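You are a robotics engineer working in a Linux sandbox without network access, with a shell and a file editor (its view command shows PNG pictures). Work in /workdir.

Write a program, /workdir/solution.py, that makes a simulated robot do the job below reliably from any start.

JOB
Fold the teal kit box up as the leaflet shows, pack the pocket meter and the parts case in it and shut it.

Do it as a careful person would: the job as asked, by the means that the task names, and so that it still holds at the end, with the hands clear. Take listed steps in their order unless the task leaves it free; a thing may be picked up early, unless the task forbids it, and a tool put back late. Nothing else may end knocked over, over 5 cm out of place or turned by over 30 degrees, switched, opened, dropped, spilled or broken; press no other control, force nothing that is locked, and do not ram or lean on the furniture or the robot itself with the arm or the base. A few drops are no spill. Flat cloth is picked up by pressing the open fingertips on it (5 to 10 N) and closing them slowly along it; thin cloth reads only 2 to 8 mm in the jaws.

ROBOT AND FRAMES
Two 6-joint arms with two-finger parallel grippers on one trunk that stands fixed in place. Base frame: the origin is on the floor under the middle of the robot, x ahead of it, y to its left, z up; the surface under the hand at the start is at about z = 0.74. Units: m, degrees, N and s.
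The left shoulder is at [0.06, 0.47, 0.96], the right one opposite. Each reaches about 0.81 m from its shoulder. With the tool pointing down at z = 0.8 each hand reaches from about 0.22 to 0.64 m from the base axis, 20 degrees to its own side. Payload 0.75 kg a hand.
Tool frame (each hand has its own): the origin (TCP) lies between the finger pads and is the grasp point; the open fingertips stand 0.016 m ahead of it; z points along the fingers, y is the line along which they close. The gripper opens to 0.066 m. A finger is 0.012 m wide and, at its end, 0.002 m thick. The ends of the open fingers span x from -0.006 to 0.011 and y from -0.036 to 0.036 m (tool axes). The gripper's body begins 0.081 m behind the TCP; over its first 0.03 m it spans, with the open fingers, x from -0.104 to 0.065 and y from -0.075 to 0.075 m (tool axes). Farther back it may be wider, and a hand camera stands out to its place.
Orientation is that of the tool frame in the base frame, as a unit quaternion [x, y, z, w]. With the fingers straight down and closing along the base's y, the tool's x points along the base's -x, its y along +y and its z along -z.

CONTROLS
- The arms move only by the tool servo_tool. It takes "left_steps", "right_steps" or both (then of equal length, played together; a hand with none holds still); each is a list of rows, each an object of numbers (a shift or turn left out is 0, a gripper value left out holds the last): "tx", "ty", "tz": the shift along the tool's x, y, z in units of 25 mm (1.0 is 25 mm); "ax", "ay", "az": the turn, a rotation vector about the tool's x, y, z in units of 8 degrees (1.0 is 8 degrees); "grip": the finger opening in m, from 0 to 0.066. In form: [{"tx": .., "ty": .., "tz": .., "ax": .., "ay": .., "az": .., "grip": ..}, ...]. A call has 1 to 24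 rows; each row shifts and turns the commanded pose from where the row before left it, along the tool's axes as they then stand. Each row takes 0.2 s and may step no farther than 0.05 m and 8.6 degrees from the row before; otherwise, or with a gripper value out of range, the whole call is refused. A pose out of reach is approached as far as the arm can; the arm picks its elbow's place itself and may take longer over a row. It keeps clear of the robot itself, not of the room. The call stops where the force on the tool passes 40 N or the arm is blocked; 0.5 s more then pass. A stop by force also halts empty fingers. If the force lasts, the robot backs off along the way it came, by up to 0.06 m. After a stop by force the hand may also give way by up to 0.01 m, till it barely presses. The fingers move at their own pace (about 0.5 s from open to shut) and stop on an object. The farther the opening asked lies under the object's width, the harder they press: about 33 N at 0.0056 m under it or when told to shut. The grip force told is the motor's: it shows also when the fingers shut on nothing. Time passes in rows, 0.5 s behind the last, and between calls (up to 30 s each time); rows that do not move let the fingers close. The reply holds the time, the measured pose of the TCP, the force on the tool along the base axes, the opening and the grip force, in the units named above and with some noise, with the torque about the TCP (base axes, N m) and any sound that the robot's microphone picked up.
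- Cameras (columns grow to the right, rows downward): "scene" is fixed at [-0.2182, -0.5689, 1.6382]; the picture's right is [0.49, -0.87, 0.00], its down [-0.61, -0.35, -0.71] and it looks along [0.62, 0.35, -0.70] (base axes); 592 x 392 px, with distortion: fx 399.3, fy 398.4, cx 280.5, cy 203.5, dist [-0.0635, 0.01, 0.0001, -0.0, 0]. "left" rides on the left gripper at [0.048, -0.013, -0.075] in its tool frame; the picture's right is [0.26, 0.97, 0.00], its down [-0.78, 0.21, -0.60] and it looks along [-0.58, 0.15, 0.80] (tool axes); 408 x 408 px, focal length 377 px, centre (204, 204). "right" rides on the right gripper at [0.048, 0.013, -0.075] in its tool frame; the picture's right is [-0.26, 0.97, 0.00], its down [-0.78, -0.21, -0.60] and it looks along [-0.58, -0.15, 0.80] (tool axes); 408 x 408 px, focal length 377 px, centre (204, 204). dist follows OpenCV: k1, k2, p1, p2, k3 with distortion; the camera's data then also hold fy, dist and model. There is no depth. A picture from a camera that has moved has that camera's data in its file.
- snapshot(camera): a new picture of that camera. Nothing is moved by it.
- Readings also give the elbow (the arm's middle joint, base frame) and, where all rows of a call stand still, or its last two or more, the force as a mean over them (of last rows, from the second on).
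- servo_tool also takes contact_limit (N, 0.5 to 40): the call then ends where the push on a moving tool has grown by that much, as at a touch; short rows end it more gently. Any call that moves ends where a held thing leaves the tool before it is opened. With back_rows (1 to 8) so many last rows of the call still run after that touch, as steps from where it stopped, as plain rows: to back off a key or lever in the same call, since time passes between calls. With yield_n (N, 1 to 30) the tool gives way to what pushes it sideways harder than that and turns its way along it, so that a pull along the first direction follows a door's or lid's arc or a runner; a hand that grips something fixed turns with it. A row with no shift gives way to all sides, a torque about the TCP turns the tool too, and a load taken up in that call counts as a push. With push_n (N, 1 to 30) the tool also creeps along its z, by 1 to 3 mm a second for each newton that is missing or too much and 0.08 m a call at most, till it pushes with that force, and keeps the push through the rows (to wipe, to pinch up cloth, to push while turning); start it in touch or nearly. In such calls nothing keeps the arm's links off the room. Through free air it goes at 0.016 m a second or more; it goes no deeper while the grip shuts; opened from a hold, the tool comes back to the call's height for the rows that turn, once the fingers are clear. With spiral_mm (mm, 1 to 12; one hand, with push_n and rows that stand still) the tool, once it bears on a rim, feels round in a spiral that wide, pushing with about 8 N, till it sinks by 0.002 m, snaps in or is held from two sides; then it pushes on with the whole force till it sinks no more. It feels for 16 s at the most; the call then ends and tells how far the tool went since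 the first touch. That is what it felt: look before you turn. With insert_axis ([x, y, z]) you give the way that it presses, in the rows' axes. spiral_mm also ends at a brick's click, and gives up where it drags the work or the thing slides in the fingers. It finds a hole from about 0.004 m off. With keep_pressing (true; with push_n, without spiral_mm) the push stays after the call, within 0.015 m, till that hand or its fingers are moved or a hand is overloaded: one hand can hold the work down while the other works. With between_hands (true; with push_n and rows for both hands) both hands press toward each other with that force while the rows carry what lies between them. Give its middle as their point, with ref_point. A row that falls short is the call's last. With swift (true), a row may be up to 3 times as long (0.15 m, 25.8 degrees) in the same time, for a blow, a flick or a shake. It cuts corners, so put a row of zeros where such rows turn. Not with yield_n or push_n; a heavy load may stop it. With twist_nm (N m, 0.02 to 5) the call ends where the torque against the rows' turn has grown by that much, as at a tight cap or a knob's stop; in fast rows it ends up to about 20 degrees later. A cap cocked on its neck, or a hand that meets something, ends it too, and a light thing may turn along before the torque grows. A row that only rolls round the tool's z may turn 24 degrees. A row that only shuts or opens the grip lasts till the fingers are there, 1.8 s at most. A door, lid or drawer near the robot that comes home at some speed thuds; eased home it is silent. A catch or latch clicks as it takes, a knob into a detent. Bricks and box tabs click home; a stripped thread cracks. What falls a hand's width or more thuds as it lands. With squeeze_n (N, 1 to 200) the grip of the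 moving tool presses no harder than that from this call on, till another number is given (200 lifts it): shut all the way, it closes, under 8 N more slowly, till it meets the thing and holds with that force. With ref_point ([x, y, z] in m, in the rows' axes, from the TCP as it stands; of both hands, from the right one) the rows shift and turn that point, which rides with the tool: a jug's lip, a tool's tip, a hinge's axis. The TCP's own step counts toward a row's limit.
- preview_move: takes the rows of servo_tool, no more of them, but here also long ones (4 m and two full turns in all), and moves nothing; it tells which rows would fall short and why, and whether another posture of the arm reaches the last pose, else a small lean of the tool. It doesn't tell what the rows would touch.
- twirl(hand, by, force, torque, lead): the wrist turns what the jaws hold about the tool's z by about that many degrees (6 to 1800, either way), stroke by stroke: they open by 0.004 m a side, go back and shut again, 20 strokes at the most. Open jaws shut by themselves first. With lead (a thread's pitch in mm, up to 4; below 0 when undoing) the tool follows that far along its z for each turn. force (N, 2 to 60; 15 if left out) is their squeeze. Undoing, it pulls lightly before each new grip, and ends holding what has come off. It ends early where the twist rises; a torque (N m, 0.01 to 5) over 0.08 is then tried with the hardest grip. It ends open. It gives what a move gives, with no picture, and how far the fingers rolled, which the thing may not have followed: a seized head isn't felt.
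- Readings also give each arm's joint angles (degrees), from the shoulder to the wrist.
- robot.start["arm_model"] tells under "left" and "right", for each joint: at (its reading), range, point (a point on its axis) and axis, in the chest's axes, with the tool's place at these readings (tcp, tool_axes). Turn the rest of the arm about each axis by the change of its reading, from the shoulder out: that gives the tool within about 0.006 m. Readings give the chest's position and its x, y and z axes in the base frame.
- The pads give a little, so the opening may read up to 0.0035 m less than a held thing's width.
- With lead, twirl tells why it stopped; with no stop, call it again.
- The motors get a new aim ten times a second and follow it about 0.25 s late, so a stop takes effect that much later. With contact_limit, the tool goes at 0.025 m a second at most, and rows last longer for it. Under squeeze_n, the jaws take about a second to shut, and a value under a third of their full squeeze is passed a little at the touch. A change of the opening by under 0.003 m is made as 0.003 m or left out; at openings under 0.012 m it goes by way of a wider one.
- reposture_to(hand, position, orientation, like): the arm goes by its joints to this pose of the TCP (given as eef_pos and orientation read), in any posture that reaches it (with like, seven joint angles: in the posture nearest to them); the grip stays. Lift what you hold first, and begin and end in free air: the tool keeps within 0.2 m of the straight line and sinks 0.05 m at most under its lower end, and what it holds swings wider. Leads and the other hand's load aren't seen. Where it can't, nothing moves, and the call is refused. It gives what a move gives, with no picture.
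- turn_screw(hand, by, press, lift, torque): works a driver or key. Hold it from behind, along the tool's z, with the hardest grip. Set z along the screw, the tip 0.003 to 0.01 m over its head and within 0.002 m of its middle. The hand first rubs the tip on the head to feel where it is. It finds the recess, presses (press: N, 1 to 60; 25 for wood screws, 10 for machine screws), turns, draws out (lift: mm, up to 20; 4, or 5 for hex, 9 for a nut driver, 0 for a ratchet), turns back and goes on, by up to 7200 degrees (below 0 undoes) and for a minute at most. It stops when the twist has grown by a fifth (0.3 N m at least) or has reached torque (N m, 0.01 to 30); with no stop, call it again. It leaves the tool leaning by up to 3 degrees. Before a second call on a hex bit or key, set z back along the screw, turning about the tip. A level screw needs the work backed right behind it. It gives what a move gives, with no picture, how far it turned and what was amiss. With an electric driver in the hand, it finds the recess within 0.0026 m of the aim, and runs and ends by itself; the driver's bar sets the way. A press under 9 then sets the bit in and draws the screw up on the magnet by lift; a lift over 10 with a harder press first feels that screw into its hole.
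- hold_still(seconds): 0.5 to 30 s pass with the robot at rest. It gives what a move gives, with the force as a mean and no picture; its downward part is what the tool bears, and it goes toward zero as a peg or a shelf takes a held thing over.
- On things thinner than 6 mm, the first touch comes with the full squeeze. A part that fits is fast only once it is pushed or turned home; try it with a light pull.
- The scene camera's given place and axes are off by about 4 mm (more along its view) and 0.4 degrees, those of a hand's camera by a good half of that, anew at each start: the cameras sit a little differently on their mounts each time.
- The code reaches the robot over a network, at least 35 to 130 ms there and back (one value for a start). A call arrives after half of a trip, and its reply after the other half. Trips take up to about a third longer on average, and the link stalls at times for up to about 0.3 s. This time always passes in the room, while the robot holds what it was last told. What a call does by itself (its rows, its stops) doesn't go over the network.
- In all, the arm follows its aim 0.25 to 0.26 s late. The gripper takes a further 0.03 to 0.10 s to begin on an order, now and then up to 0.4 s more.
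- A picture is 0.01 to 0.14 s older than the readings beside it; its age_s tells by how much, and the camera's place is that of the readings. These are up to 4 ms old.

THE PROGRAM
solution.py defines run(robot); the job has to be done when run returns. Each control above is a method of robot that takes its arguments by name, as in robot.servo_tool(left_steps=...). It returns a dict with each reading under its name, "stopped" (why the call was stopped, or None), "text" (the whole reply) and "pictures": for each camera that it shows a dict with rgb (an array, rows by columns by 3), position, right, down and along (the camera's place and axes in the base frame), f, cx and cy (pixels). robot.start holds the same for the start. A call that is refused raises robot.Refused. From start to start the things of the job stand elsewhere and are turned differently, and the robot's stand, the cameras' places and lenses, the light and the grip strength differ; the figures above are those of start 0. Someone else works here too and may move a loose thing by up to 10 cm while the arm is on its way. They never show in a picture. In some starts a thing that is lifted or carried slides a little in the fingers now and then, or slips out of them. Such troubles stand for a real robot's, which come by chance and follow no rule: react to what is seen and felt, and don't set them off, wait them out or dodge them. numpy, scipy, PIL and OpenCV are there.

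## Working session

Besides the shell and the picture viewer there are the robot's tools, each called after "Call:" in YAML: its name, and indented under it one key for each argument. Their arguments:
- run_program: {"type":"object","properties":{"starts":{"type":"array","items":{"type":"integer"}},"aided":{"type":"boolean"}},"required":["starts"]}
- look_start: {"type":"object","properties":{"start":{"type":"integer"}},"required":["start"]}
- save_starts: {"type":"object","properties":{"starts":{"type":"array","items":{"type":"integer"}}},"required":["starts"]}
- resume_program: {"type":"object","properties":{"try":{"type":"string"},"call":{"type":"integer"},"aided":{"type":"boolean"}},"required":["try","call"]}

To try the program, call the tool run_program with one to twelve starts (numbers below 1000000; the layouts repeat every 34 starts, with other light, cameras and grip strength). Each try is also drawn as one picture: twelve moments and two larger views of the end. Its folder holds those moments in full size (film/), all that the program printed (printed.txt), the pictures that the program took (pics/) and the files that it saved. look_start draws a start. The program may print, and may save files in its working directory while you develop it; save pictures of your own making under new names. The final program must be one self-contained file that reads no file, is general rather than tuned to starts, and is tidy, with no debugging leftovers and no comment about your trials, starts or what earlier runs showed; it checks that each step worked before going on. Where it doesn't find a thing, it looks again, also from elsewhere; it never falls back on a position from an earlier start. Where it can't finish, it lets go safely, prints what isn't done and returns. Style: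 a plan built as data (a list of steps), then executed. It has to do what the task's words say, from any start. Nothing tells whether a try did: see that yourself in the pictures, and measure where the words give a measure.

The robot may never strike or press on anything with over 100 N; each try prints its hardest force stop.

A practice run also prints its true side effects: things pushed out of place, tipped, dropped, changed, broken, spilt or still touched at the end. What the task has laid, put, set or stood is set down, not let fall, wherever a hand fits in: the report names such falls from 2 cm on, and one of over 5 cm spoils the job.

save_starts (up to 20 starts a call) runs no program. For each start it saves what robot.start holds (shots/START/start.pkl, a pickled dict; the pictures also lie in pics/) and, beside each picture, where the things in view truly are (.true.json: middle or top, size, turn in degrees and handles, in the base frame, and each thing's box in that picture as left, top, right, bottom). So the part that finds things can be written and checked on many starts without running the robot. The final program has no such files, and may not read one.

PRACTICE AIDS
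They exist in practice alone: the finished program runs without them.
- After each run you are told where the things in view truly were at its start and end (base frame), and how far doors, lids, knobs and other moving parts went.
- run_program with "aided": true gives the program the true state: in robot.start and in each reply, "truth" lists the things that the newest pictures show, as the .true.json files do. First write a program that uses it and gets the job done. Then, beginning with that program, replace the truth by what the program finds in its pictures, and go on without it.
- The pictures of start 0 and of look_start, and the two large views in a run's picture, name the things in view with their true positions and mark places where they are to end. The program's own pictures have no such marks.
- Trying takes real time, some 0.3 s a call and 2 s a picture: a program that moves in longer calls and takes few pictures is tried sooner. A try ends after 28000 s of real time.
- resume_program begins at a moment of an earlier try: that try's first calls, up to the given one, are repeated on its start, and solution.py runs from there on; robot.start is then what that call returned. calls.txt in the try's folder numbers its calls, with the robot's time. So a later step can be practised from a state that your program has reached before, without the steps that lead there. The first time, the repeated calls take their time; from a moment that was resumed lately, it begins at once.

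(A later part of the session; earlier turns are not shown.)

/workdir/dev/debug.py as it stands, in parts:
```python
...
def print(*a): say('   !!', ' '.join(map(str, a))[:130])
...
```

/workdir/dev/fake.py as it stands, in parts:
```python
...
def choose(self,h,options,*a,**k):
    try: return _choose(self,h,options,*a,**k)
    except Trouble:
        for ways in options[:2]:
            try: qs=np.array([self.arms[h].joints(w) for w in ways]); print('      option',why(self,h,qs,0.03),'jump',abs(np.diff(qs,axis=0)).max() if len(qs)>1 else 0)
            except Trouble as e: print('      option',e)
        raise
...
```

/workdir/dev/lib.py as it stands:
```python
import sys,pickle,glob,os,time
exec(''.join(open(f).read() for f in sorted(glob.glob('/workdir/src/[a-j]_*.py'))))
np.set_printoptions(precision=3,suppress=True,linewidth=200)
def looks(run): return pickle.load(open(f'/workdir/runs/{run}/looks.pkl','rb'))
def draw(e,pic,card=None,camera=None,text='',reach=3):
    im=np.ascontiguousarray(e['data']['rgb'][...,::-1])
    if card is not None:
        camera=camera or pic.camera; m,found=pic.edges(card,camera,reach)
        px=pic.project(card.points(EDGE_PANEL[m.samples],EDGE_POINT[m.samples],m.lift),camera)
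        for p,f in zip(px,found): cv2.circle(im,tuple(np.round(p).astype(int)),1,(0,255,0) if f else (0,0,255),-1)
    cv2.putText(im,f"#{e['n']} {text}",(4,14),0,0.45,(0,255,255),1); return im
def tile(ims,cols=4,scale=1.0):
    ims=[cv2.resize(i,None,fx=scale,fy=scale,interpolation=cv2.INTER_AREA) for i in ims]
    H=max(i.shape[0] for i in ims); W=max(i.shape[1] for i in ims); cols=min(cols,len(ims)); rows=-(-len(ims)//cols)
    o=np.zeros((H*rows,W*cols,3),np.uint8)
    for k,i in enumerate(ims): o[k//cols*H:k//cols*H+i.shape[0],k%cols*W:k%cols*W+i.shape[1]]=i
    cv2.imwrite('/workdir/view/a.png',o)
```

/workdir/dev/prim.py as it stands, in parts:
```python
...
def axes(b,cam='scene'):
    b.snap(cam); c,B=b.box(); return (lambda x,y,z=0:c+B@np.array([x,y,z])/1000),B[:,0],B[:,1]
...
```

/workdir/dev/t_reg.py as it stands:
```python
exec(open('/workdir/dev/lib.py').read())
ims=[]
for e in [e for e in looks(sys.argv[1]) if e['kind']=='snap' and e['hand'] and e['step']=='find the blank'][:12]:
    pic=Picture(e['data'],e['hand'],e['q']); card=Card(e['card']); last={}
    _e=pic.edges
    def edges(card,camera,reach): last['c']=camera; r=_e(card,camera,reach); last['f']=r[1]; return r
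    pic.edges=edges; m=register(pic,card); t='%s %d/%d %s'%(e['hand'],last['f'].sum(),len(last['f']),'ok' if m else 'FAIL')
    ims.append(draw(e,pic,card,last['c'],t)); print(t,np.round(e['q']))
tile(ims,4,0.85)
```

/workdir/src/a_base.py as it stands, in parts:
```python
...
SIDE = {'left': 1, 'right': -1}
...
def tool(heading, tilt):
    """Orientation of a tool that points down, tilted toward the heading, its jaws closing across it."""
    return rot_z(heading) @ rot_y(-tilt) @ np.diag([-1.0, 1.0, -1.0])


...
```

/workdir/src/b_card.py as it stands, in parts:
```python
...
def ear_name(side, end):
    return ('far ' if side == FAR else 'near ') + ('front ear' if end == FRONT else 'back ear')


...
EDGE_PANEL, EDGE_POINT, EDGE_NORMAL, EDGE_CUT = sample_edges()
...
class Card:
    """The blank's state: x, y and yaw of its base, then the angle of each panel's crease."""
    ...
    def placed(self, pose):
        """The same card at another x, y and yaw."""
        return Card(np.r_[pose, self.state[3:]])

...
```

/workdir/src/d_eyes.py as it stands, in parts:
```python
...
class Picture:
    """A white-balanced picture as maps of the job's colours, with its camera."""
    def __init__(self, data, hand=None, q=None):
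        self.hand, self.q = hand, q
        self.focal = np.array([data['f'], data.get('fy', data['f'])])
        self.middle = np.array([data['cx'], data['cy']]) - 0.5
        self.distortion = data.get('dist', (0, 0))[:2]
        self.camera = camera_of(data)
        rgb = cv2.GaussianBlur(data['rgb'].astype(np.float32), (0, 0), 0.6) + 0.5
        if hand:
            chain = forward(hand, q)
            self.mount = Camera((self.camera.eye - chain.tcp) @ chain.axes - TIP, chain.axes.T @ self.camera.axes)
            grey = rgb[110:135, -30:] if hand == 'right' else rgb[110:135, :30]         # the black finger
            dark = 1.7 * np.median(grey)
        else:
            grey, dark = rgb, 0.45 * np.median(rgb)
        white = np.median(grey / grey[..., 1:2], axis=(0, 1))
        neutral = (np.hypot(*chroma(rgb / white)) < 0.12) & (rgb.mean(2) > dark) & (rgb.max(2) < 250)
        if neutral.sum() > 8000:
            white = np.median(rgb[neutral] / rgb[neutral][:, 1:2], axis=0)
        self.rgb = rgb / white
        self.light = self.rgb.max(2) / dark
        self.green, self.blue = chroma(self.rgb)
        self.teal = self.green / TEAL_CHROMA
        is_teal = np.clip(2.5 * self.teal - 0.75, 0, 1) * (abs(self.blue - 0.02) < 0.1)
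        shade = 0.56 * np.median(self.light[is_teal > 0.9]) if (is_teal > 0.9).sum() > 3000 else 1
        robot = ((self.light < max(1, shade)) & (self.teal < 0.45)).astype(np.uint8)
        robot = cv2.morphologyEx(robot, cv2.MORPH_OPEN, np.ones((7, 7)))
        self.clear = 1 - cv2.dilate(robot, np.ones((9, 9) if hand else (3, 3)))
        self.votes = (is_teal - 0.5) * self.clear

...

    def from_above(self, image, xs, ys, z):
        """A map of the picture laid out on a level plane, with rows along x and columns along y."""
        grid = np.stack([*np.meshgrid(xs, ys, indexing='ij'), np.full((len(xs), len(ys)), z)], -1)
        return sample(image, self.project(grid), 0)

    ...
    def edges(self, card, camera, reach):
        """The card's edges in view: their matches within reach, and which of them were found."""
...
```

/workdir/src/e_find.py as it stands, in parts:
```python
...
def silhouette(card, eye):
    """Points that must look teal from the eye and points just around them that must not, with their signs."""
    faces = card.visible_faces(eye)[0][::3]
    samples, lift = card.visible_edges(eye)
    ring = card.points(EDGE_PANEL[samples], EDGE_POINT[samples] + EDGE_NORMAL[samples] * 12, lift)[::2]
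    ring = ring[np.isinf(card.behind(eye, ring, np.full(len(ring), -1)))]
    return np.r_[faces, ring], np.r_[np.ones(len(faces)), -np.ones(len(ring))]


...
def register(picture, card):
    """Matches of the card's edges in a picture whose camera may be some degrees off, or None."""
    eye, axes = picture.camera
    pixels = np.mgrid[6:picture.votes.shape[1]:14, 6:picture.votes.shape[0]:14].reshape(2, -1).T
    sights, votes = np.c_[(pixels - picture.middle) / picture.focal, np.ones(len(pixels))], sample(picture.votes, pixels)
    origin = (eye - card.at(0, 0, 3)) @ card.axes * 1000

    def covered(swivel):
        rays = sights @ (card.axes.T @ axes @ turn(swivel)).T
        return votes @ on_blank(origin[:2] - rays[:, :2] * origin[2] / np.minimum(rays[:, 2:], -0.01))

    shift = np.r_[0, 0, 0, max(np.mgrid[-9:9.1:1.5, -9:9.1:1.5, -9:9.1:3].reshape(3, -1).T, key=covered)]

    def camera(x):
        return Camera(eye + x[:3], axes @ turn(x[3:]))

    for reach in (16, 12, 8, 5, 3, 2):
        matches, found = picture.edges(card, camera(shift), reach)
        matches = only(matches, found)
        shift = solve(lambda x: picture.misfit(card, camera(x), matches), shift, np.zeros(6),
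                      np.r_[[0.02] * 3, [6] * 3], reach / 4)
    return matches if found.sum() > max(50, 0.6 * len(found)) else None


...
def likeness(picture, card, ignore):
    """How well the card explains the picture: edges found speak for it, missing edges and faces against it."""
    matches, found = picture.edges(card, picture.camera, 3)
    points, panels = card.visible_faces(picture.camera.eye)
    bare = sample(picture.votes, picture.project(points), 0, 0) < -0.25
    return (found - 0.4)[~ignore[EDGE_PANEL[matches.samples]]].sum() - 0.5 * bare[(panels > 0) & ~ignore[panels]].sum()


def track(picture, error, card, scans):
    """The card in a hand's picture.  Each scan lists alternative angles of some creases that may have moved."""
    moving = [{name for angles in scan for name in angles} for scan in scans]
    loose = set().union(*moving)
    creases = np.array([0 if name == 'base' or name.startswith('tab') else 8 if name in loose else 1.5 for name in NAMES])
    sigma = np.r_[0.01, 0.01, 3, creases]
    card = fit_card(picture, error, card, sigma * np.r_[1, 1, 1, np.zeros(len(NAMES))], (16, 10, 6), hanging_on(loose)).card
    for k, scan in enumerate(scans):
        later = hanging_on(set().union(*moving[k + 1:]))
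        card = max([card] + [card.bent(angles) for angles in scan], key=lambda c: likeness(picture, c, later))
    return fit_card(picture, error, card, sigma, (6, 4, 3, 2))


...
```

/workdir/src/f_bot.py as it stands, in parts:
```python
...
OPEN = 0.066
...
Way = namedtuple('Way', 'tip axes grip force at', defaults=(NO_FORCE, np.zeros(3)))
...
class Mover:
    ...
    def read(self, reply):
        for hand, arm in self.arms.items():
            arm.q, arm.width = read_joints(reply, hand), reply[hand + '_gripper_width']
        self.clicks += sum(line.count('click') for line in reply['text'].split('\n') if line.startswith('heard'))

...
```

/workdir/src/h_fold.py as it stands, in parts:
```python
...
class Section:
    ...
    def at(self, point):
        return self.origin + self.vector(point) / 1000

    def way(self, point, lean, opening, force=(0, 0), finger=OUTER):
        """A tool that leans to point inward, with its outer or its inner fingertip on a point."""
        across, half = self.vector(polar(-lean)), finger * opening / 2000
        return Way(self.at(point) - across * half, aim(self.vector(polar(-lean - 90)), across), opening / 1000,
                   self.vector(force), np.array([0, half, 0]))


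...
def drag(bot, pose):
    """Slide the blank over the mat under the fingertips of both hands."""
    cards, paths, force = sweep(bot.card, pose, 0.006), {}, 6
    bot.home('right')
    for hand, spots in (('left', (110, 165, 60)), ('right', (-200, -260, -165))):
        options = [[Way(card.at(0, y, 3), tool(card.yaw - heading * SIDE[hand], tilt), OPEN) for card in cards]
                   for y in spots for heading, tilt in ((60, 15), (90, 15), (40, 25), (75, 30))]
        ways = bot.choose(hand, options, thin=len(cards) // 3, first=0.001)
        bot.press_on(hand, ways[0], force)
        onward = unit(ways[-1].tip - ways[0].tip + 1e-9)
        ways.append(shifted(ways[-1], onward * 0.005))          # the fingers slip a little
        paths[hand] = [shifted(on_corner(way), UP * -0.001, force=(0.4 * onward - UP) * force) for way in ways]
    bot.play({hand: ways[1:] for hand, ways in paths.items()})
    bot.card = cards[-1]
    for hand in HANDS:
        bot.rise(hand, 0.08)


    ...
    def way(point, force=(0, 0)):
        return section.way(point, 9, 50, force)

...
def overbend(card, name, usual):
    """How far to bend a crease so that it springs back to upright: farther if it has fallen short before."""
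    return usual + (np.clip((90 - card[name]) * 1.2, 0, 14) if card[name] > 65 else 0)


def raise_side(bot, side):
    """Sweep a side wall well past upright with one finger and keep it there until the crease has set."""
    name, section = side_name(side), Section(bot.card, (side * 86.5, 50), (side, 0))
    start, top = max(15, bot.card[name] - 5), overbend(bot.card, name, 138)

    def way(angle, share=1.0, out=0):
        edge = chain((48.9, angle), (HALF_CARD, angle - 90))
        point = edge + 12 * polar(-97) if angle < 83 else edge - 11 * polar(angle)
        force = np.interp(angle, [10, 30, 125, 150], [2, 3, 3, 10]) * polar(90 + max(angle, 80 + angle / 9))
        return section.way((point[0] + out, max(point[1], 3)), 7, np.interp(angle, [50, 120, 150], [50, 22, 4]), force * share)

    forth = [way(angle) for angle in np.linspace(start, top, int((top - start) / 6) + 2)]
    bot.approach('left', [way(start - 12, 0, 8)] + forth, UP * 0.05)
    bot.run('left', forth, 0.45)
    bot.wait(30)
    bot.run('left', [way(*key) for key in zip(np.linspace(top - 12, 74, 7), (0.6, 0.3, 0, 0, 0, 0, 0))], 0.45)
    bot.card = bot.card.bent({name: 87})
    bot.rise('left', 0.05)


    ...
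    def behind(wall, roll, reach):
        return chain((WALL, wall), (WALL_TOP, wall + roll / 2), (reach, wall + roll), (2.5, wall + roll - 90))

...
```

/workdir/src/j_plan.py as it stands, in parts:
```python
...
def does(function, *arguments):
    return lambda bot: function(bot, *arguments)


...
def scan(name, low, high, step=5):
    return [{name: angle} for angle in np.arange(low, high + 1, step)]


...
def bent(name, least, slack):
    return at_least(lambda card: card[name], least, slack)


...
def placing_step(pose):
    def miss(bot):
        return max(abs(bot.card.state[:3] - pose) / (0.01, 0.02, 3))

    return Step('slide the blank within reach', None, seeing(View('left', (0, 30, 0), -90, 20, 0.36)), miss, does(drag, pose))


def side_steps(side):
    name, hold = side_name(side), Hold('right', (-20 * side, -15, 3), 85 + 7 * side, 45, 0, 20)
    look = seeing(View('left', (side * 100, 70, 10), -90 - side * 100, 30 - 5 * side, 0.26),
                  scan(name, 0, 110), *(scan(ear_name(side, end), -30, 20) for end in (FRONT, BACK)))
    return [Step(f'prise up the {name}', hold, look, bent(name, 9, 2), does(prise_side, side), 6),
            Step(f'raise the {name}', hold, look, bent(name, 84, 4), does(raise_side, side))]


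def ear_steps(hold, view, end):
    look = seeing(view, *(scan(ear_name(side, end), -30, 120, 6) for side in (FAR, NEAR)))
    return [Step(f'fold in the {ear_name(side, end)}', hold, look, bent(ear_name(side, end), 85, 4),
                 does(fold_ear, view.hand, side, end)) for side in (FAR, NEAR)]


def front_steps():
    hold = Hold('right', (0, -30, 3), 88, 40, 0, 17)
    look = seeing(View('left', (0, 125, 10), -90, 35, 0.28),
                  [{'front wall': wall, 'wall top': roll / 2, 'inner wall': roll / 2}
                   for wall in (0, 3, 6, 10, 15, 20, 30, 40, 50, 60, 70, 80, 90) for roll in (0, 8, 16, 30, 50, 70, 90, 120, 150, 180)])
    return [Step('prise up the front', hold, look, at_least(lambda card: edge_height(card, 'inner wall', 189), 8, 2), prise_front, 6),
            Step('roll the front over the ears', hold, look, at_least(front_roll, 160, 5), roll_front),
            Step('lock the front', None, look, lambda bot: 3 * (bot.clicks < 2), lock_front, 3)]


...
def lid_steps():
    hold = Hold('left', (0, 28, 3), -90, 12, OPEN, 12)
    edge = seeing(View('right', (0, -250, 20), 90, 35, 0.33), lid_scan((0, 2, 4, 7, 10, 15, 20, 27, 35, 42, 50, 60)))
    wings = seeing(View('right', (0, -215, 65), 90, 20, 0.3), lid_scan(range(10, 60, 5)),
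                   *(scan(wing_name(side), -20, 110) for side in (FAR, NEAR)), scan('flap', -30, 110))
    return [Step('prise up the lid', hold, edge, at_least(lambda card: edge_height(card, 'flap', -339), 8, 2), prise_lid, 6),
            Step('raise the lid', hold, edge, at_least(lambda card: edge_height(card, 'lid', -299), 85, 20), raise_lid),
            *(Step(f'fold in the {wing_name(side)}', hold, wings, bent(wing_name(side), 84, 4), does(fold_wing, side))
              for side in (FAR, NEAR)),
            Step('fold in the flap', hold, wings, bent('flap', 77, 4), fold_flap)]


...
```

```bash
cd /workdir; ./o
```

```text
== /workdir/runs/055_start0
0 #0 0s find the blank
   calibrate 12 [0.3 0.4 0.4 0.3 0.3 0.3 0.4 0.3 0.4 0.4 0.4 0.3]
   survey pose [417 -3] -10.6 err [2.6 1.0] 0.4 
      left [1.1 0.2 -0.6 -2.8 0.7 4.9] [0.5 1.2 0.1 -0.9 1.8 0.8] [-0.3 0.2 0.0]
      right [0.0 -0.2 -0.2 1.1 -0.9 2.2] [-0.5 -1.2 -1.7 -1.1 -0.9 1.0] [0.1 -0.4 0.0]
1 #41 126s find the parts case
   found parts case #48 [578 -279] 26 err [5.3 4.2] 0 z 0.748 tilt 0
2 #48 134s find the pocket meter
   found pocket meter #52 [436 295] 27 err [0.8 0.3] 0 z 0.748 tilt 0
3 #52 142s put the pocket meter out of the way
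   act #52
   found pocket meter #66 [539 344] -90 err [-0.1 -0.2] 1 z 0.748 tilt 0
4 #66 160s put the parts case out of the way
   found parts case #69 [577 -280] 26 err [4.3 3.2] 0 z 0.748 tilt 0
5 #69 167s slide the blank within reach
   look #72 237/245 0.1s pose [416 -4] -10.4 err [2.2 0.4] 0.6 
   act #72
   look #86 187/194 0.2s pose [402 104] -0.6 err [3.3 2.5] 0.4 
6 #86 208s put the pocket meter out of the way
   found pocket meter #88 [543 348] -90 err [4.1 4.2] 1 z 0.748 tilt 0
7 #88 210s put the parts case out of the way
   found parts case #91 [577 -280] 26 err [3.7 3.0] 0 z 0.748 tilt 0
8 #91 218s prise up the near side
   look #97 131/135 0.5s pose [401 101] -0.4 err [1.5 1.2] 0.6 
   act #97
   look #105 127/140 0.5s pose [401 101] -0.8 err [2.2 2.4] 0.2 ns=10
9 #105 247s raise the near side
   act #105
   look #113 161/169 0.6s pose [406 98] -2.5 err [3.0 0.2] 0.5 ns=82
   act #113
   look #121 172/179 0.7s pose [407 97] -3.2 err [2.9 -0.5] -0.2 ns=90 nfe=-29 nbe=-2/-30
10 #121 342s slide the blank within reach
   look #125 237/261 0.2s pose [406 100] -2.9 err [2.3 0.9] 0.1 ns=92 nfe=-30 nbe=-2/-30
   act #125
   look #137 156/179 0.2s pose [358 100] 0.4 err [3.2 1.7] 0.4 ns=92 nfe=-30 nbe=-2/-30
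11 #137 377s prise up the far side
   look #143 145/149 0.7s pose [359 100] 0.3 err [3.9 1.7] 0.3 ns=92 nfe=-31 nbe=-2/-30
   act #143
   look #151 153/156 0.7s pose [358 100] 0.7 err [3.9 2.3] -0.3 fs=6 ns=92 nfe=-31/-30 nbe=-2/-30
   act #151
   look #159 109/116 0.6s pose [358 100] 0.9 err [3.9 2.1] -0.1 fs=20 ns=92 nfe=-31/-30 nbe=-2/-30
12 #159 428s raise the far side
   act #159
   look #167 158/164 0.8s pose [355 100] 1.2 err [2.4 2.5] 0.2 fs=86 ffe=-12 fbe=0/-13 ns=92 nfe=-31/-30 nbe=-2/-30
13 #167 477s slide the blank within reach
   look #171 211/254 0.2s pose [356 100] 1.9 err [3.0 1.9] 0.9 fs=88 ffe=-13 fbe=0/-13 ns=92 nfe=-32/-30
   act #171
   look #183 165/194 0.2s pose [378 19] -0.3 err [3.8 2.6] -0.3 fs=88 ffe=-14 ns=92 nfe=-32/-30 nbe=-2/-30
end #183 512s real 585s cpu 38s
== /workdir/runs/055_start1
0 #0 0s find the blank
   calibrate 11 [0.3 0.6 0.5 0.4 0.6 0.3 0.7 0.4 0.4 0.5 0.3]
   survey pose [407 -80] 19.2 err [5.1 1.9] 0.2 
      left [0.5 0.3 0.1 0.2 -0.9 -3.4] [0.0 -0.5 1.3 -0.4 0.4 -2.8] [0.0 -0.0 -0.0]
      right [-0.2 -0.1 0.1 0.9 -1.4 0.1] [-0.1 0.5 -0.2 0.4 0.2 -0.8] [-0.3 -0.2 -0.0]
1 #47 153s find the parts case
   found parts case #50 [409 -375] 67 err [5.8 1.6] 0 z 0.751 tilt 0
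2 #50 159s find the pocket meter
   found pocket meter #54 [479 295] 55 err [1.5 4.4] 0 z 0.748 tilt 0
3 #54 165s put the pocket meter out of the way
   act #54
   found pocket meter #68 [542 361] 90 err [1.2 4.5] 0 z 0.748 tilt 0
4 #68 183s put the parts case out of the way
   found parts case #71 [408 -375] 68 err [4.6 2.3] 1 z 0.751 tilt 0
   act #71
   found parts case #87 [541 -480] -90 err [5.4 3.1] -0 z 0.748 tilt 0
5 #87 209s slide the blank within reach
   look #90 202/208 0.1s pose [408 -80] 19.1 err [5.6 2.4] 0.1 
   act #90
   look #103 192/195 0.2s pose [401 80] 4.1 err [5.1 3.5] 0.1 
   act #103
   look #115 187/194 0.2s pose [398 103] -0.2 err [4.8 2.7] -0.2 
6 #115 274s put the pocket meter out of the way
   found pocket meter #117 [543 361] -90 err [2.1 4.1] 0 z 0.748 tilt 0
7 #117 276s put the parts case out of the way
   found parts case #120 [542 -481] -90 err [5.8 2.4] 0 z 0.748 tilt 0
8 #120 284s prise up the near side
   look #126 130/137 0.6s pose [397 100] -0.3 err [3.6 0.0] -0.3 
   act #126
   look #134 145/154 0.7s pose [397 100] -0.3 err [3.6 1.2] -0.3 ns=5
   act #134
   look #142 113/120 0.6s pose [397 100] -0.2 err [4.4 1.1] 0.8 ns=14 nbe=-4/0
9 #142 326s raise the near side
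   act #142
   look #150 183/188 0.7s pose [399 100] -0.8 err [4.8 0.7] 0.2 ns=85 nfe=-7 nbe=-7
10 #150 374s slide the blank within reach
   look #154 266/274 0.2s pose [398 103] -0.8 err [4.3 2.9] 0.2 ns=86 nfe=-8 nbe=-8
   act #154
   look #166 236/243 0.2s pose [360 100] 0.1 err [4.4 3.0] 0.1 ns=86 nfe=-8 nbe=-8
11 #166 411s prise up the far side
   look #173 179/183 0.8s pose [362 100] 0.1 err [6.0 2.5] 0.1 ns=87 nfe=-9 nbe=-8?
   act #173
   look #183 176/182 0.7s pose [361 100] 1.0 err [5.9 3.1] 0.0 fs=3 fbe=3/0 ns=87/85 nfe=-9 nbe=-8?
   act #183
   look #193 170/178 0.7s pose [360 100] 1.3 err [5.9 3.0] 0.3 fs=18 fbe=-5/0 ns=87/85 nfe=-9/-8 nbe=-8?
12 #193 481s raise the far side
   act #193
   look #202 165/178 0.8s pose [358 100] 1.5 err [4.5 2.8] 0.5 fs=87 ffe=-13 fbe=-5? ns=88/85 nfe=-10/-8 nbe=-8?
13 #202 534s slide the blank within reach
   look #206 243/274 0.2s pose [358 100] 1.7 err [4.5 2.6] 0.7 fs=88 ffe=-13 fbe=-7? ns=86 nfe=-10/-8 nbe=-8
   act #206
   look #218 238/251 0.2s pose [376 21] 0.6 err [4.9 3.2] 0.6 fs=88 ffe=-14 fbe=-11? ns=85 nfe=-8 nbe=-9
end #218 569s real 655s cpu 45s
== /workdir/runs/055_start9
0 #0 0s find the blank
   calibrate 11 [0.3 0.7 0.5 0.5 0.4 0.5 0.4 0.3 0.3 0.4 0.2]
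   survey pose [326 51] -26.8 err [2.2 3.2] 0.2 
      left [0.6 -0.2 0.1 -0.6 0.4 1.0] [-0.0 0.8 0.4 0.1 -0.8 -3.8] [-0.2 -0.3 0.0]
      right [-0.9 -0.5 0.1 5.1 -2.0 0.1] [0.1 -0.9 -0.5 -2.3 -3.1 0.3] [0.2 0.0 0.0]
1 #44 143s find the parts case
   found parts case #47 [448 -274] 36 err [6.0 5.3] 0 z 0.748 tilt 0
2 #47 148s find the pocket meter
   found pocket meter #51 [479 356] -52 err [-2.0 3.3] 1 z 0.748 tilt 0
3 #51 157s put the pocket meter out of the way
   act #51
   found pocket meter #65 [539 361] -0 err [-0.8 3.7] 1 z 0.748 tilt 0
4 #65 176s put the parts case out of the way
   found parts case #68 [448 -274] 36 err [5.9 5.4] -0 z 0.748 tilt 0
   act #68
   found parts case #82 [500 -362] -0 err [7.1 5.6] 1 z 0.748 tilt 0
5 #82 206s slide the blank within reach
   look #85 206/210 0.1s pose [326 51] -26.8 err [1.7 3.2] 0.2 
   act #85
   >> #91 right hand out of reach, approached as far as the arm can: row 4 (row 4: the arm would meet the robot's body; short by 0.008 m and 0.0 degrees)
   >> #92 right hand out of reach, approached as far as the arm can: row 1 (row 1: the arm would meet the robot's body; short by 0.015 m and 1.0 degrees)
   poor track #99 22/229 0.1s
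   look #100 269/274 0.1s pose [362 98] -18.8 err [2.3 3.0] 0.2 
   act #100
   look #113 221/226 0.2s pose [385 105] -6.9 err [1.0 3.8] 0.1 
   act #113
   look #125 195/199 0.2s pose [403 98] -0.3 err [1.1 3.9] 0.7 
6 #125 294s put the pocket meter out of the way
   found pocket meter #127 [539 361] -1 err [-0.6 4.0] 0 z 0.748 tilt 0
7 #127 296s put the parts case out of the way
   found parts case #130 [500 -362] 0 err [7.2 6.5] 1 z 0.748 tilt 0
8 #130 305s prise up the near side
   look #135 130/140 0.6s pose [401 96] -0.1 err [0.6 3.6] 0.9 
   act #135
   look #143 84/90 0.6s pose [401 95] -1.0 err [0.7 4.3] 1.0 ns=50/10 nfe=-5/0
9 #143 331s raise the near side
   act #143
   look #151 119/122 0.7s pose [399 95] -1.2 err [0.5 3.7] 0.8 ns=50/10
   act #151
   look #159 124/131 0.7s pose [398 95] -1.2 err [0.4 4.0] 0.8 ns=4/10
   act #159
   look #167 155/162 0.6s pose [403 95] -1.8 err [3.2 3.7] 1.2 ns=83
   act #167
   look #175 172/181 0.7s pose [404 95] -2.1 err [3.9 3.7] 0.9 ns=89/91 nfe=-27
10 #175 518s slide the blank within reach
   look #179 225/246 0.1s pose [403 98] -2.3 err [1.9 3.1] 0.7 ns=92 nfe=-28 nbe=0/-28
   act #179
   look #191 234/247 0.2s pose [361 100] 0.3 err [1.5 3.2] 0.3 ns=92 nfe=-28 nbe=0/-28
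11 #191 554s prise up the far side
   look #197 171/175 0.8s pose [361 99] 0.3 err [2.2 3.6] 0.3 ns=92 nfe=-29/-28
   act #197
   look #205 174/180 0.7s pose [361 98] 0.6 err [2.8 3.5] 0.6 ns=92 nfe=-29/-28
   act #205
   look #213 141/146 0.6s pose [360 97] 1.1 err [2.9 2.9] 0.1 fs=17 ns=92 nfe=-29/-28
12 #213 604s raise the far side
   act #213
   look #221 174/182 0.6s pose [357 96] 1.1 err [0.4 2.8] 0.1 fs=86 ffe=-12 fbe=1/-13 ns=92/91 nfe=-29/-28
13 #221 652s slide the blank within reach
   look #225 212/252 0.2s pose [359 97] 1.2 err [1.2 3.6] 0.2 fs=88 ffe=-13 ns=92 nfe=-30/-28 nbe=-0/-28
   act #225
   look #237 210/238 0.2s pose [379 24] 0.7 err [1.2 3.5] 0.7 fs=88 ffe=-13 ns=92 nfe=-29 nbe=-0/-28
end #237 687s real 769s cpu 50s
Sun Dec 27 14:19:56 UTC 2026
```

```bash
cd /workdir; for s in 0 1 9; do grep -E "prise" runs/055_start$s/verb.txt | grep -v ' r tip' | grep -v approach | sed 's/prise_side\///; s/ q \[[^]]*\]//; s/| \[[^]]*\]/|/' | cut -c1-150; done; cat > dev/t_track.py <<'E'
exec(open('/workdir/dev/lib.py').read())
ims=[]
for arg in sys.argv[1:]:
    run,ns=arg.split(':')
    for e in looks(run):
        if e['kind']=='track' and str(e['n']) in ns.split(','):
            pic=Picture(e['data'],e['hand'],e['q']); pic.camera=pic.placed(e['error']); s=track(pic,e['error'],Card(e['card']),e['scans'])
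            t=' '.join('%s=%.0f/%.0f'%(''.join(w[0] for w in n.split()),s.card[n],a) for n,a in e['angles'].items() if abs(a-s.card[n])>2)
            print(run,e['n'],s.found.sum(),s.shown.sum(),t); ims.append(draw(e,pic,s.card,text=t))
tile(ims,3 if len(ims)<7 else 4,1.1 if len(ims)<7 else 0.85)
E
python3 dev/t_track.py 055_start9:135,143,151,159,197,221
```

```text
8 #91 218s prise up the near side
#100 238s prise l tip [-117.9 52.1 4.3] err [-0.2 2.1 3.4] F [-5 5 23] w50.7 | 
#101 240s prise l tip [-108.7 50.0 4.7] err [0.0 0.0 0.9] F [-6 -4 5] w51.5 | 
#102 244s prise l tip [-101.0 50.1 30.0] err [-2.8 0.0 -3.5] F [-16 5 -7] w51.9 | ns=32
#103 244s prise l tip [-119.5 49.9 36.6] err [1.2 -0.1 1.2] F [6 -12 -7] w49.9 | ns=10
11 #137 377s prise up the far side
#146 401s prise l tip [118.0 50.1 4.5] err [0.3 0.1 3.6] F [-9 9 11] w49.5 | ns=91 nfe=-30 nbe=-30
#147 403s prise l tip [107.7 47.4 7.3] err [-1.0 -2.6 3.3] F [17 -6 -2] w51.5 | fs=3 ns=91 nfe=-30 nbe=-30
#148 406s prise l tip [81.0 39.9 34.5] err [-16.3 -7.5 -1.5] F [18 -15 -6] w49.9 | fs=6 ns=91 nfe=-30 nbe=-30
#149 407s prise l tip [119.5 51.0 33.5] err [-1.2 1.0 -1.9] F [-18 14 2] w49.9 | fs=6 ns=91 nfe=-30 nbe=-30
#154 418s prise l tip [117.2 51.1 4.7] err [-0.5 1.1 3.8] F [-13 10 12] w48.8 | fs=6 ns=91 nfe=-30 nbe=-30
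#155 420s prise l tip [107.3 49.1 7.1] err [-1.4 -0.9 2.9] F [13 -4 -1] w51.5 | fs=8 ns=91 nfe=-30 nbe=-30
#156 424s prise l tip [92.6 49.0 37.1] err [-4.2 -0.1 1.2] F [23 -10 -6] w51.1 | fs=48 ns=91 nfe=-30 nbe=-30
#157 425s prise l tip [120.4 49.8 34.0] err [-0.3 -0.2 -1.4] F [-19 13 1] w49.9 | fs=20 ns=91 nfe=-30 nbe=-30
8 #120 284s prise up the near side
#129 302s prise l tip [-119.8 51.4 4.3] err [-2.0 1.4 3.4] F [-9 11 22] w50.4 | 
#130 304s prise l tip [-109.0 49.7 4.9] err [-0.3 -0.3 1.1] F [-9 1 2] w51.6 | 
#131 308s prise l tip [-88.4 50.2 37.5] err [10.1 0.5 3.8] F [-2 2 -9] w49.9 | ns=4
#132 309s prise l tip [-120.6 49.8 37.5] err [0.1 -0.2 2.1] F [8 -12 -6] w49.9 | ns=4
#137 317s prise l tip [-119.1 52.2 4.4] err [-1.4 2.2 3.5] F [-7 7 23] w50.6 | ns=4
#138 319s prise l tip [-108.6 50.9 4.6] err [0.1 0.9 0.7] F [-7 -3 5] w51.6 | ns=4
#139 323s prise l tip [-98.4 51.3 32.0] err [-0.3 0.4 -1.4] F [-13 5 -8] w51.4 | ns=39
#140 324s prise l tip [-119.9 49.8 36.5] err [0.8 -0.2 1.1] F [7 -12 -5] w49.9 | ns=14
11 #166 411s prise up the far side
#177 439s prise l tip [116.1 51.5 2.4] err [-1.6 1.5 1.5] F [-10 7 12] w49.2 | ns=85 nfe=-8
#178 441s prise l tip [107.8 49.7 3.8] err [-0.9 -0.3 1.8] F [23 -11 -3] w51.4 | ns=85 nfe=-8
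#179 445s prise l tip [80.1 43.8 29.6] err [-17.3 -5.9 -3.0] F [18 -13 -6] w49.9 | fs=3 ns=85 nfe=-8
#180 446s prise l tip [118.9 51.7 33.2] err [-1.8 1.7 -2.1] F [-20 15 2] w49.9 | fs=3 ns=85 nfe=-8
#187 466s prise l tip [118.2 49.0 2.5] err [0.5 -1.0 1.6] F [-2 2 9] w49.4 | fs=3 ns=85 nfe=-8
#188 468s prise l tip [106.9 48.7 3.3] err [-1.9 -1.3 1.3] F [4 2 -3] w51.4 | fs=3 ns=85 nfe=-8
#189 472s prise l tip [93.3 49.2 35.3] err [-3.1 0.4 3.3] F [24 -11 -4] w50.9 | fs=45 ns=85 nfe=-8
#190 472s prise l tip [120.5 50.3 35.0] err [-0.2 0.3 -0.3] F [-19 15 2] w49.9 | fs=18 ns=85 nfe=-8
8 #130 305s prise up the near side
#138 322s prise l tip [-117.2 50.2 4.4] err [0.5 0.2 3.5] F [-5 7 20] w50.0 | 
#139 324s prise l tip [-108.7 49.6 4.7] err [0.0 -0.4 0.7] F [-7 -3 5] w52.2 | 
#140 327s prise l tip [-100.3 50.7 30.1] err [-2.1 1.0 -3.4] F [-14 4 -9] w52.2 | ns=32
#141 328s prise l tip [-121.6 49.9 33.9] err [-0.9 -0.1 -1.5] F [8 -13 -7] w50.0 | ns=10
11 #191 554s prise up the far side
#200 576s prise l tip [117.9 51.3 4.8] err [0.1 1.3 3.9] F [-18 13 14] w48.6 | ns=91 nfe=-28
#201 578s prise l tip [108.5 48.6 7.1] err [-0.2 -1.4 2.8] F [3 3 -2] w51.8 | fs=2 ns=91 nfe=-28
#202 582s prise l tip [82.8 41.9 35.3] err [-15.3 -6.8 -0.6] F [18 -14 -7] w50.0 | ns=91 nfe=-28
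#203 582s prise l tip [120.4 50.3 34.8] err [-0.3 0.3 -0.6] F [-20 14 2] w50.0 | ns=91 nfe=-28
#208 593s prise l tip [118.5 50.0 4.7] err [0.8 0.0 3.8] F [-13 10 10] w49.7 | ns=91 nfe=-28
#209 595s prise l tip [108.6 49.8 6.4] err [-0.1 -0.2 2.2] F [14 -4 -2] w51.8 | fs=3 ns=91 nfe=-28
#210 599s prise l tip [95.9 50.6 37.3] err [-2.2 0.8 2.1] F [24 -11 -5] w51.5 | fs=42 ns=91 nfe=-28
#211 600s prise l tip [120.5 49.6 37.9] err [-0.2 -0.4 2.5] F [-20 14 2] w50.0 | fs=16 ns=91 nfe=-28
055_start9 135 130 140 
055_start9 143 84 90 ns=50/10 nfe=-5/0
055_start9 151 119 122 ns=50/10
055_start9 159 124 131 ns=4/10
055_start9 197 171 175 
055_start9 221 174 182 fbe=1/-13
```

View /workdir/view/a.png

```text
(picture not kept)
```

```bash
cd /workdir; python3 - <<'E'
p='/workdir/src/d_eyes.py'; s=open(p).read()
old=s[s.index("        robot = ((self.light < max(1, shade))"):s.index("        self.votes = ")]
s=s.replace(old,"""        black = ((self.light < max(1, shade)) & (self.teal < 0.45)).astype(np.uint8)
        width = 15 if hand else 7           # narrower dark strips are cut edges and their shadows
        robot = black & cv2.dilate(cv2.erode(black, np.ones((width, width))), np.ones((3 * width, 3 * width)))
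        self.clear = 1 - cv2.dilate(robot, np.ones((9, 9) if hand else (3, 3)))
""")
s=s.replace('''    def from_above(''','''    def sights(self, spacing):
        """Lines of sight, in the camera's axes, through a grid of pixels, and their votes for teal."""
        pixels = np.mgrid[4:self.votes.shape[1]:spacing, 4:self.votes.shape[0]:spacing].reshape(2, -1).T
        return np.c_[(pixels - self.middle) / self.focal, np.ones(len(pixels))], self.votes[pixels[:, 1], pixels[:, 0]]

    def from_above(''')
open(p,'w').write(s)
p='/workdir/src/e_find.py'; s=open(p).read()
old=s[s.index("    pixels = np.mgrid[6:picture"):s.index("    origin = (eye - card.at")]
s=s.replace(old,"    sights, votes = picture.sights(14)\n")
old=s[s.index('    """How well the card explains'):s.index("def track(")]
s=s.replace(old,'''    """How well the card explains the picture: by the edges that are found and by the teal that it covers."""
    matches, found = picture.edges(card, picture.camera, 3)
    (eye, axes), (sights, votes) = picture.camera, picture.sights(11)
    covered = np.isfinite(card.behind(eye, eye + sights @ axes.T, -1))
    return (found - 0.4)[~ignore[EDGE_PANEL[matches.samples]]].sum() + 1.5 * votes @ covered


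''')
s=s.replace("card.behind(eye, ring, np.full(len(ring), -1))","card.behind(eye, ring, -1)")
open(p,'w').write(s)
p='/workdir/src/h_fold.py'; s=open(p).read()
s=s.replace("np.clip((90 - card[name]) * 1.2, 0, 14)","np.clip(88 - card[name], 0, 10)")
s=s.replace("overbend(bot.card, name, 138)\n\n    def way(angle","overbend(bot.card, name, 140 - 2 * side)\n\n    def way(angle")
s=s.replace("""        options = [[Way(card.at(0, y, 3), tool(card.yaw - heading * SIDE[hand], tilt), OPEN) for card in cards]
                   for y in spots for heading, tilt in ((60, 15), (90, 15), (40, 25), (75, 30))]
        ways = bot.choose(hand, options, thin=len(cards) // 3, first=0.001)
""","""        options = [[Way(card.at(x, y, 3), tool(card.yaw - heading * SIDE[hand], tilt), OPEN) for card in cards]
                   for y in spots for x in (0, 42, -42) for heading, tilt in ((60, 15), (90, 15), (40, 25), (75, 30))]
        ways = bot.choose(hand, options, thin=len(cards) // 3, first=0.0003)
""")
open(p,'w').write(s)
p='/workdir/src/j_plan.py'; s=open(p).read()
s=s.replace("scan(ear_name(side, end), -30, 20)","scan(ear_name(side, end), -40, 20)").replace("scan(ear_name(side, end), -30, 120, 6)","scan(ear_name(side, end), -42, 120, 6)")
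s=s.replace("does(prise_side, side), 6)","does(prise_side, side), 8)").replace("prise_front, 6)","prise_front, 8)").replace("prise_lid, 6)","prise_lid, 8)")
s=s.replace("bent(name, 84, 4), does(raise_side","bent(name, 83.5, 3), does(raise_side")
s=s.replace("miss, does(drag, pose))","miss, does(drag, pose), 6)")
open(p,'w').write(s)
E
python3 dev/t_track.py 055_start9:135,143,151,159,167,175,197,205,213,221 055_start0:105,113,121,151,159,167 055_start1:134,142,183,193,202;  python3 dev/t_reg.py 054_start9 | cut -c1-18 | tr '\n' ' '; python3 dev/t_scene.py 2>&1 | tail -3;  python3 dev/fake.py 7 2 8 9 14 | grep -v 'out of the way \['; rm -f dev/opt.txt; ./mk
```

```text
055_start9 135 121 128 
055_start9 143 131 149 
055_start9 151 154 160 
055_start9 159 153 159 
055_start9 167 156 163 
055_start9 175 159 165 ns=89/91
055_start9 197 165 173 
055_start9 205 171 176 
055_start9 213 157 163 
055_start9 221 173 179 fbe=1/-13 nfe=-30/-28
055_start0 105 139 151 
055_start0 113 154 163 
055_start0 121 163 167 nbe=-2/-30
055_start0 151 141 144 nbe=-2/-30
055_start0 159 138 141 nbe=-2/-30
055_start0 167 150 157 fbe=0/-13 nbe=-2/-30
055_start1 134 143 152 
055_start1 142 142 150 nbe=-4/0
055_start1 183 172 178 fbe=3/0 ns=87/85
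055_start1 193 170 178 fbe=-5/0 ns=87/85
055_start1 202 160 173 ns=88/85 nfe=-10/-8
left 175/180 ok [- right 174/177 ok [ left 138/140 ok [- left 105/109 ok [- left 80/81 ok [-56 left 153/156 ok [- left 127/129 ok [- left 100/101 ok [- right 136/137 ok [ right 44/47 FAIL [ right 13/95 FAIL [ right 158/175 ok [ 17 0.84 [15. 11.] 1.2 1.9s | [27] | [2] | dark0.83 - | dark0.84 -
18 0.66 [ -5. -13.] -0.0 1.9s | [] | [11] | dark0.83 [-11.9  -1.1] 2 | dark0.86 -
19 0.87 [ 8. 17.] -1.0 1.8s | [36] | [34] | dark0.83 - | dark0.60 -
== start 2
      option a place is out of the left arm's reach
      option a place is out of the left arm's reach
      view View(hand='left', target=(0, 60, 0), heading=120, slant=15, distance=0.28) the left hand has no room for a move
1788 solution.py
Traceback (most recent call last):
  File "/workdir/dev/fake.py", line 88, in <module>
    was=dict(bot.items); step.act(bot)
                         ~~~~~~~~^^^^^
  File "<string>", line 1530, in <lambda>
  File "<string>", line 1504, in park
  File "<string>", line 1444, in carry
  File "<string>", line 659, in lies_at
  File "<string>", line 652, in item_pixels
AttributeError: 'Pic' object has no attribute 'light'
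```

```bash
cd /workdir; ls; ls src dev; wc -l src/*.py; cat mk; cat o; ls runs | tail -8
```

```text
dev
mk
mont
o
pics
res
runs
shots
solution.py
src
start0
view
dev:
an1.py
an2.py
an3.py
an4.py
an5.py
an6.py
an7.py
base0.py
calm.py
debug.py
exp.py
fake.py
fing.py
fit0.py
fit1.pkl
fit1.py
kp.py
kp2.py
kp3.py
lib.py
maps.py
motion.py
ortho.py
pnp.pkl
pnp.py
prim.py
prim_old.py
resume.pkl
t_reg.py
t_scene.py
t_track.py
wls.py

src:
a_base.py
b_card.py
c_arm.py
d_eyes.py
e_find.py
f_bot.py
g_look.py
h_fold.py
i_pack.py
j_plan.py
   93 src/a_base.py
  172 src/b_card.py
   81 src/c_arm.py
  148 src/d_eyes.py
  191 src/e_find.py
  304 src/f_bot.py
  144 src/g_look.py
  291 src/h_fold.py
   96 src/i_pack.py
  148 src/j_plan.py
 1668 total
#!/bin/bash
# mk [clean]: build solution.py, with the debug layer unless clean
cd /workdir; cat src/[a-j]_*.py > solution.py
[ "$1" = clean ] || cat dev/debug.py >> solution.py
python3 -c "import ast;ast.parse(open('solution.py').read())"; wc -l solution.py
#!/bin/bash
# o [run-number] [start] : out.txt of the latest (or given) runs
d=$(ls -d /workdir/runs/*_start* | sort | tail -1); n=${1:-$(basename $d | cut -d_ -f1)}
for x in /workdir/runs/${n}_start${2:-*}; do echo "== $x"; cut -c1-190 $x/out.txt; done; date
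052_start0
053_start0
054_start0
054_start1
054_start9
055_start0
055_start1
055_start9
```

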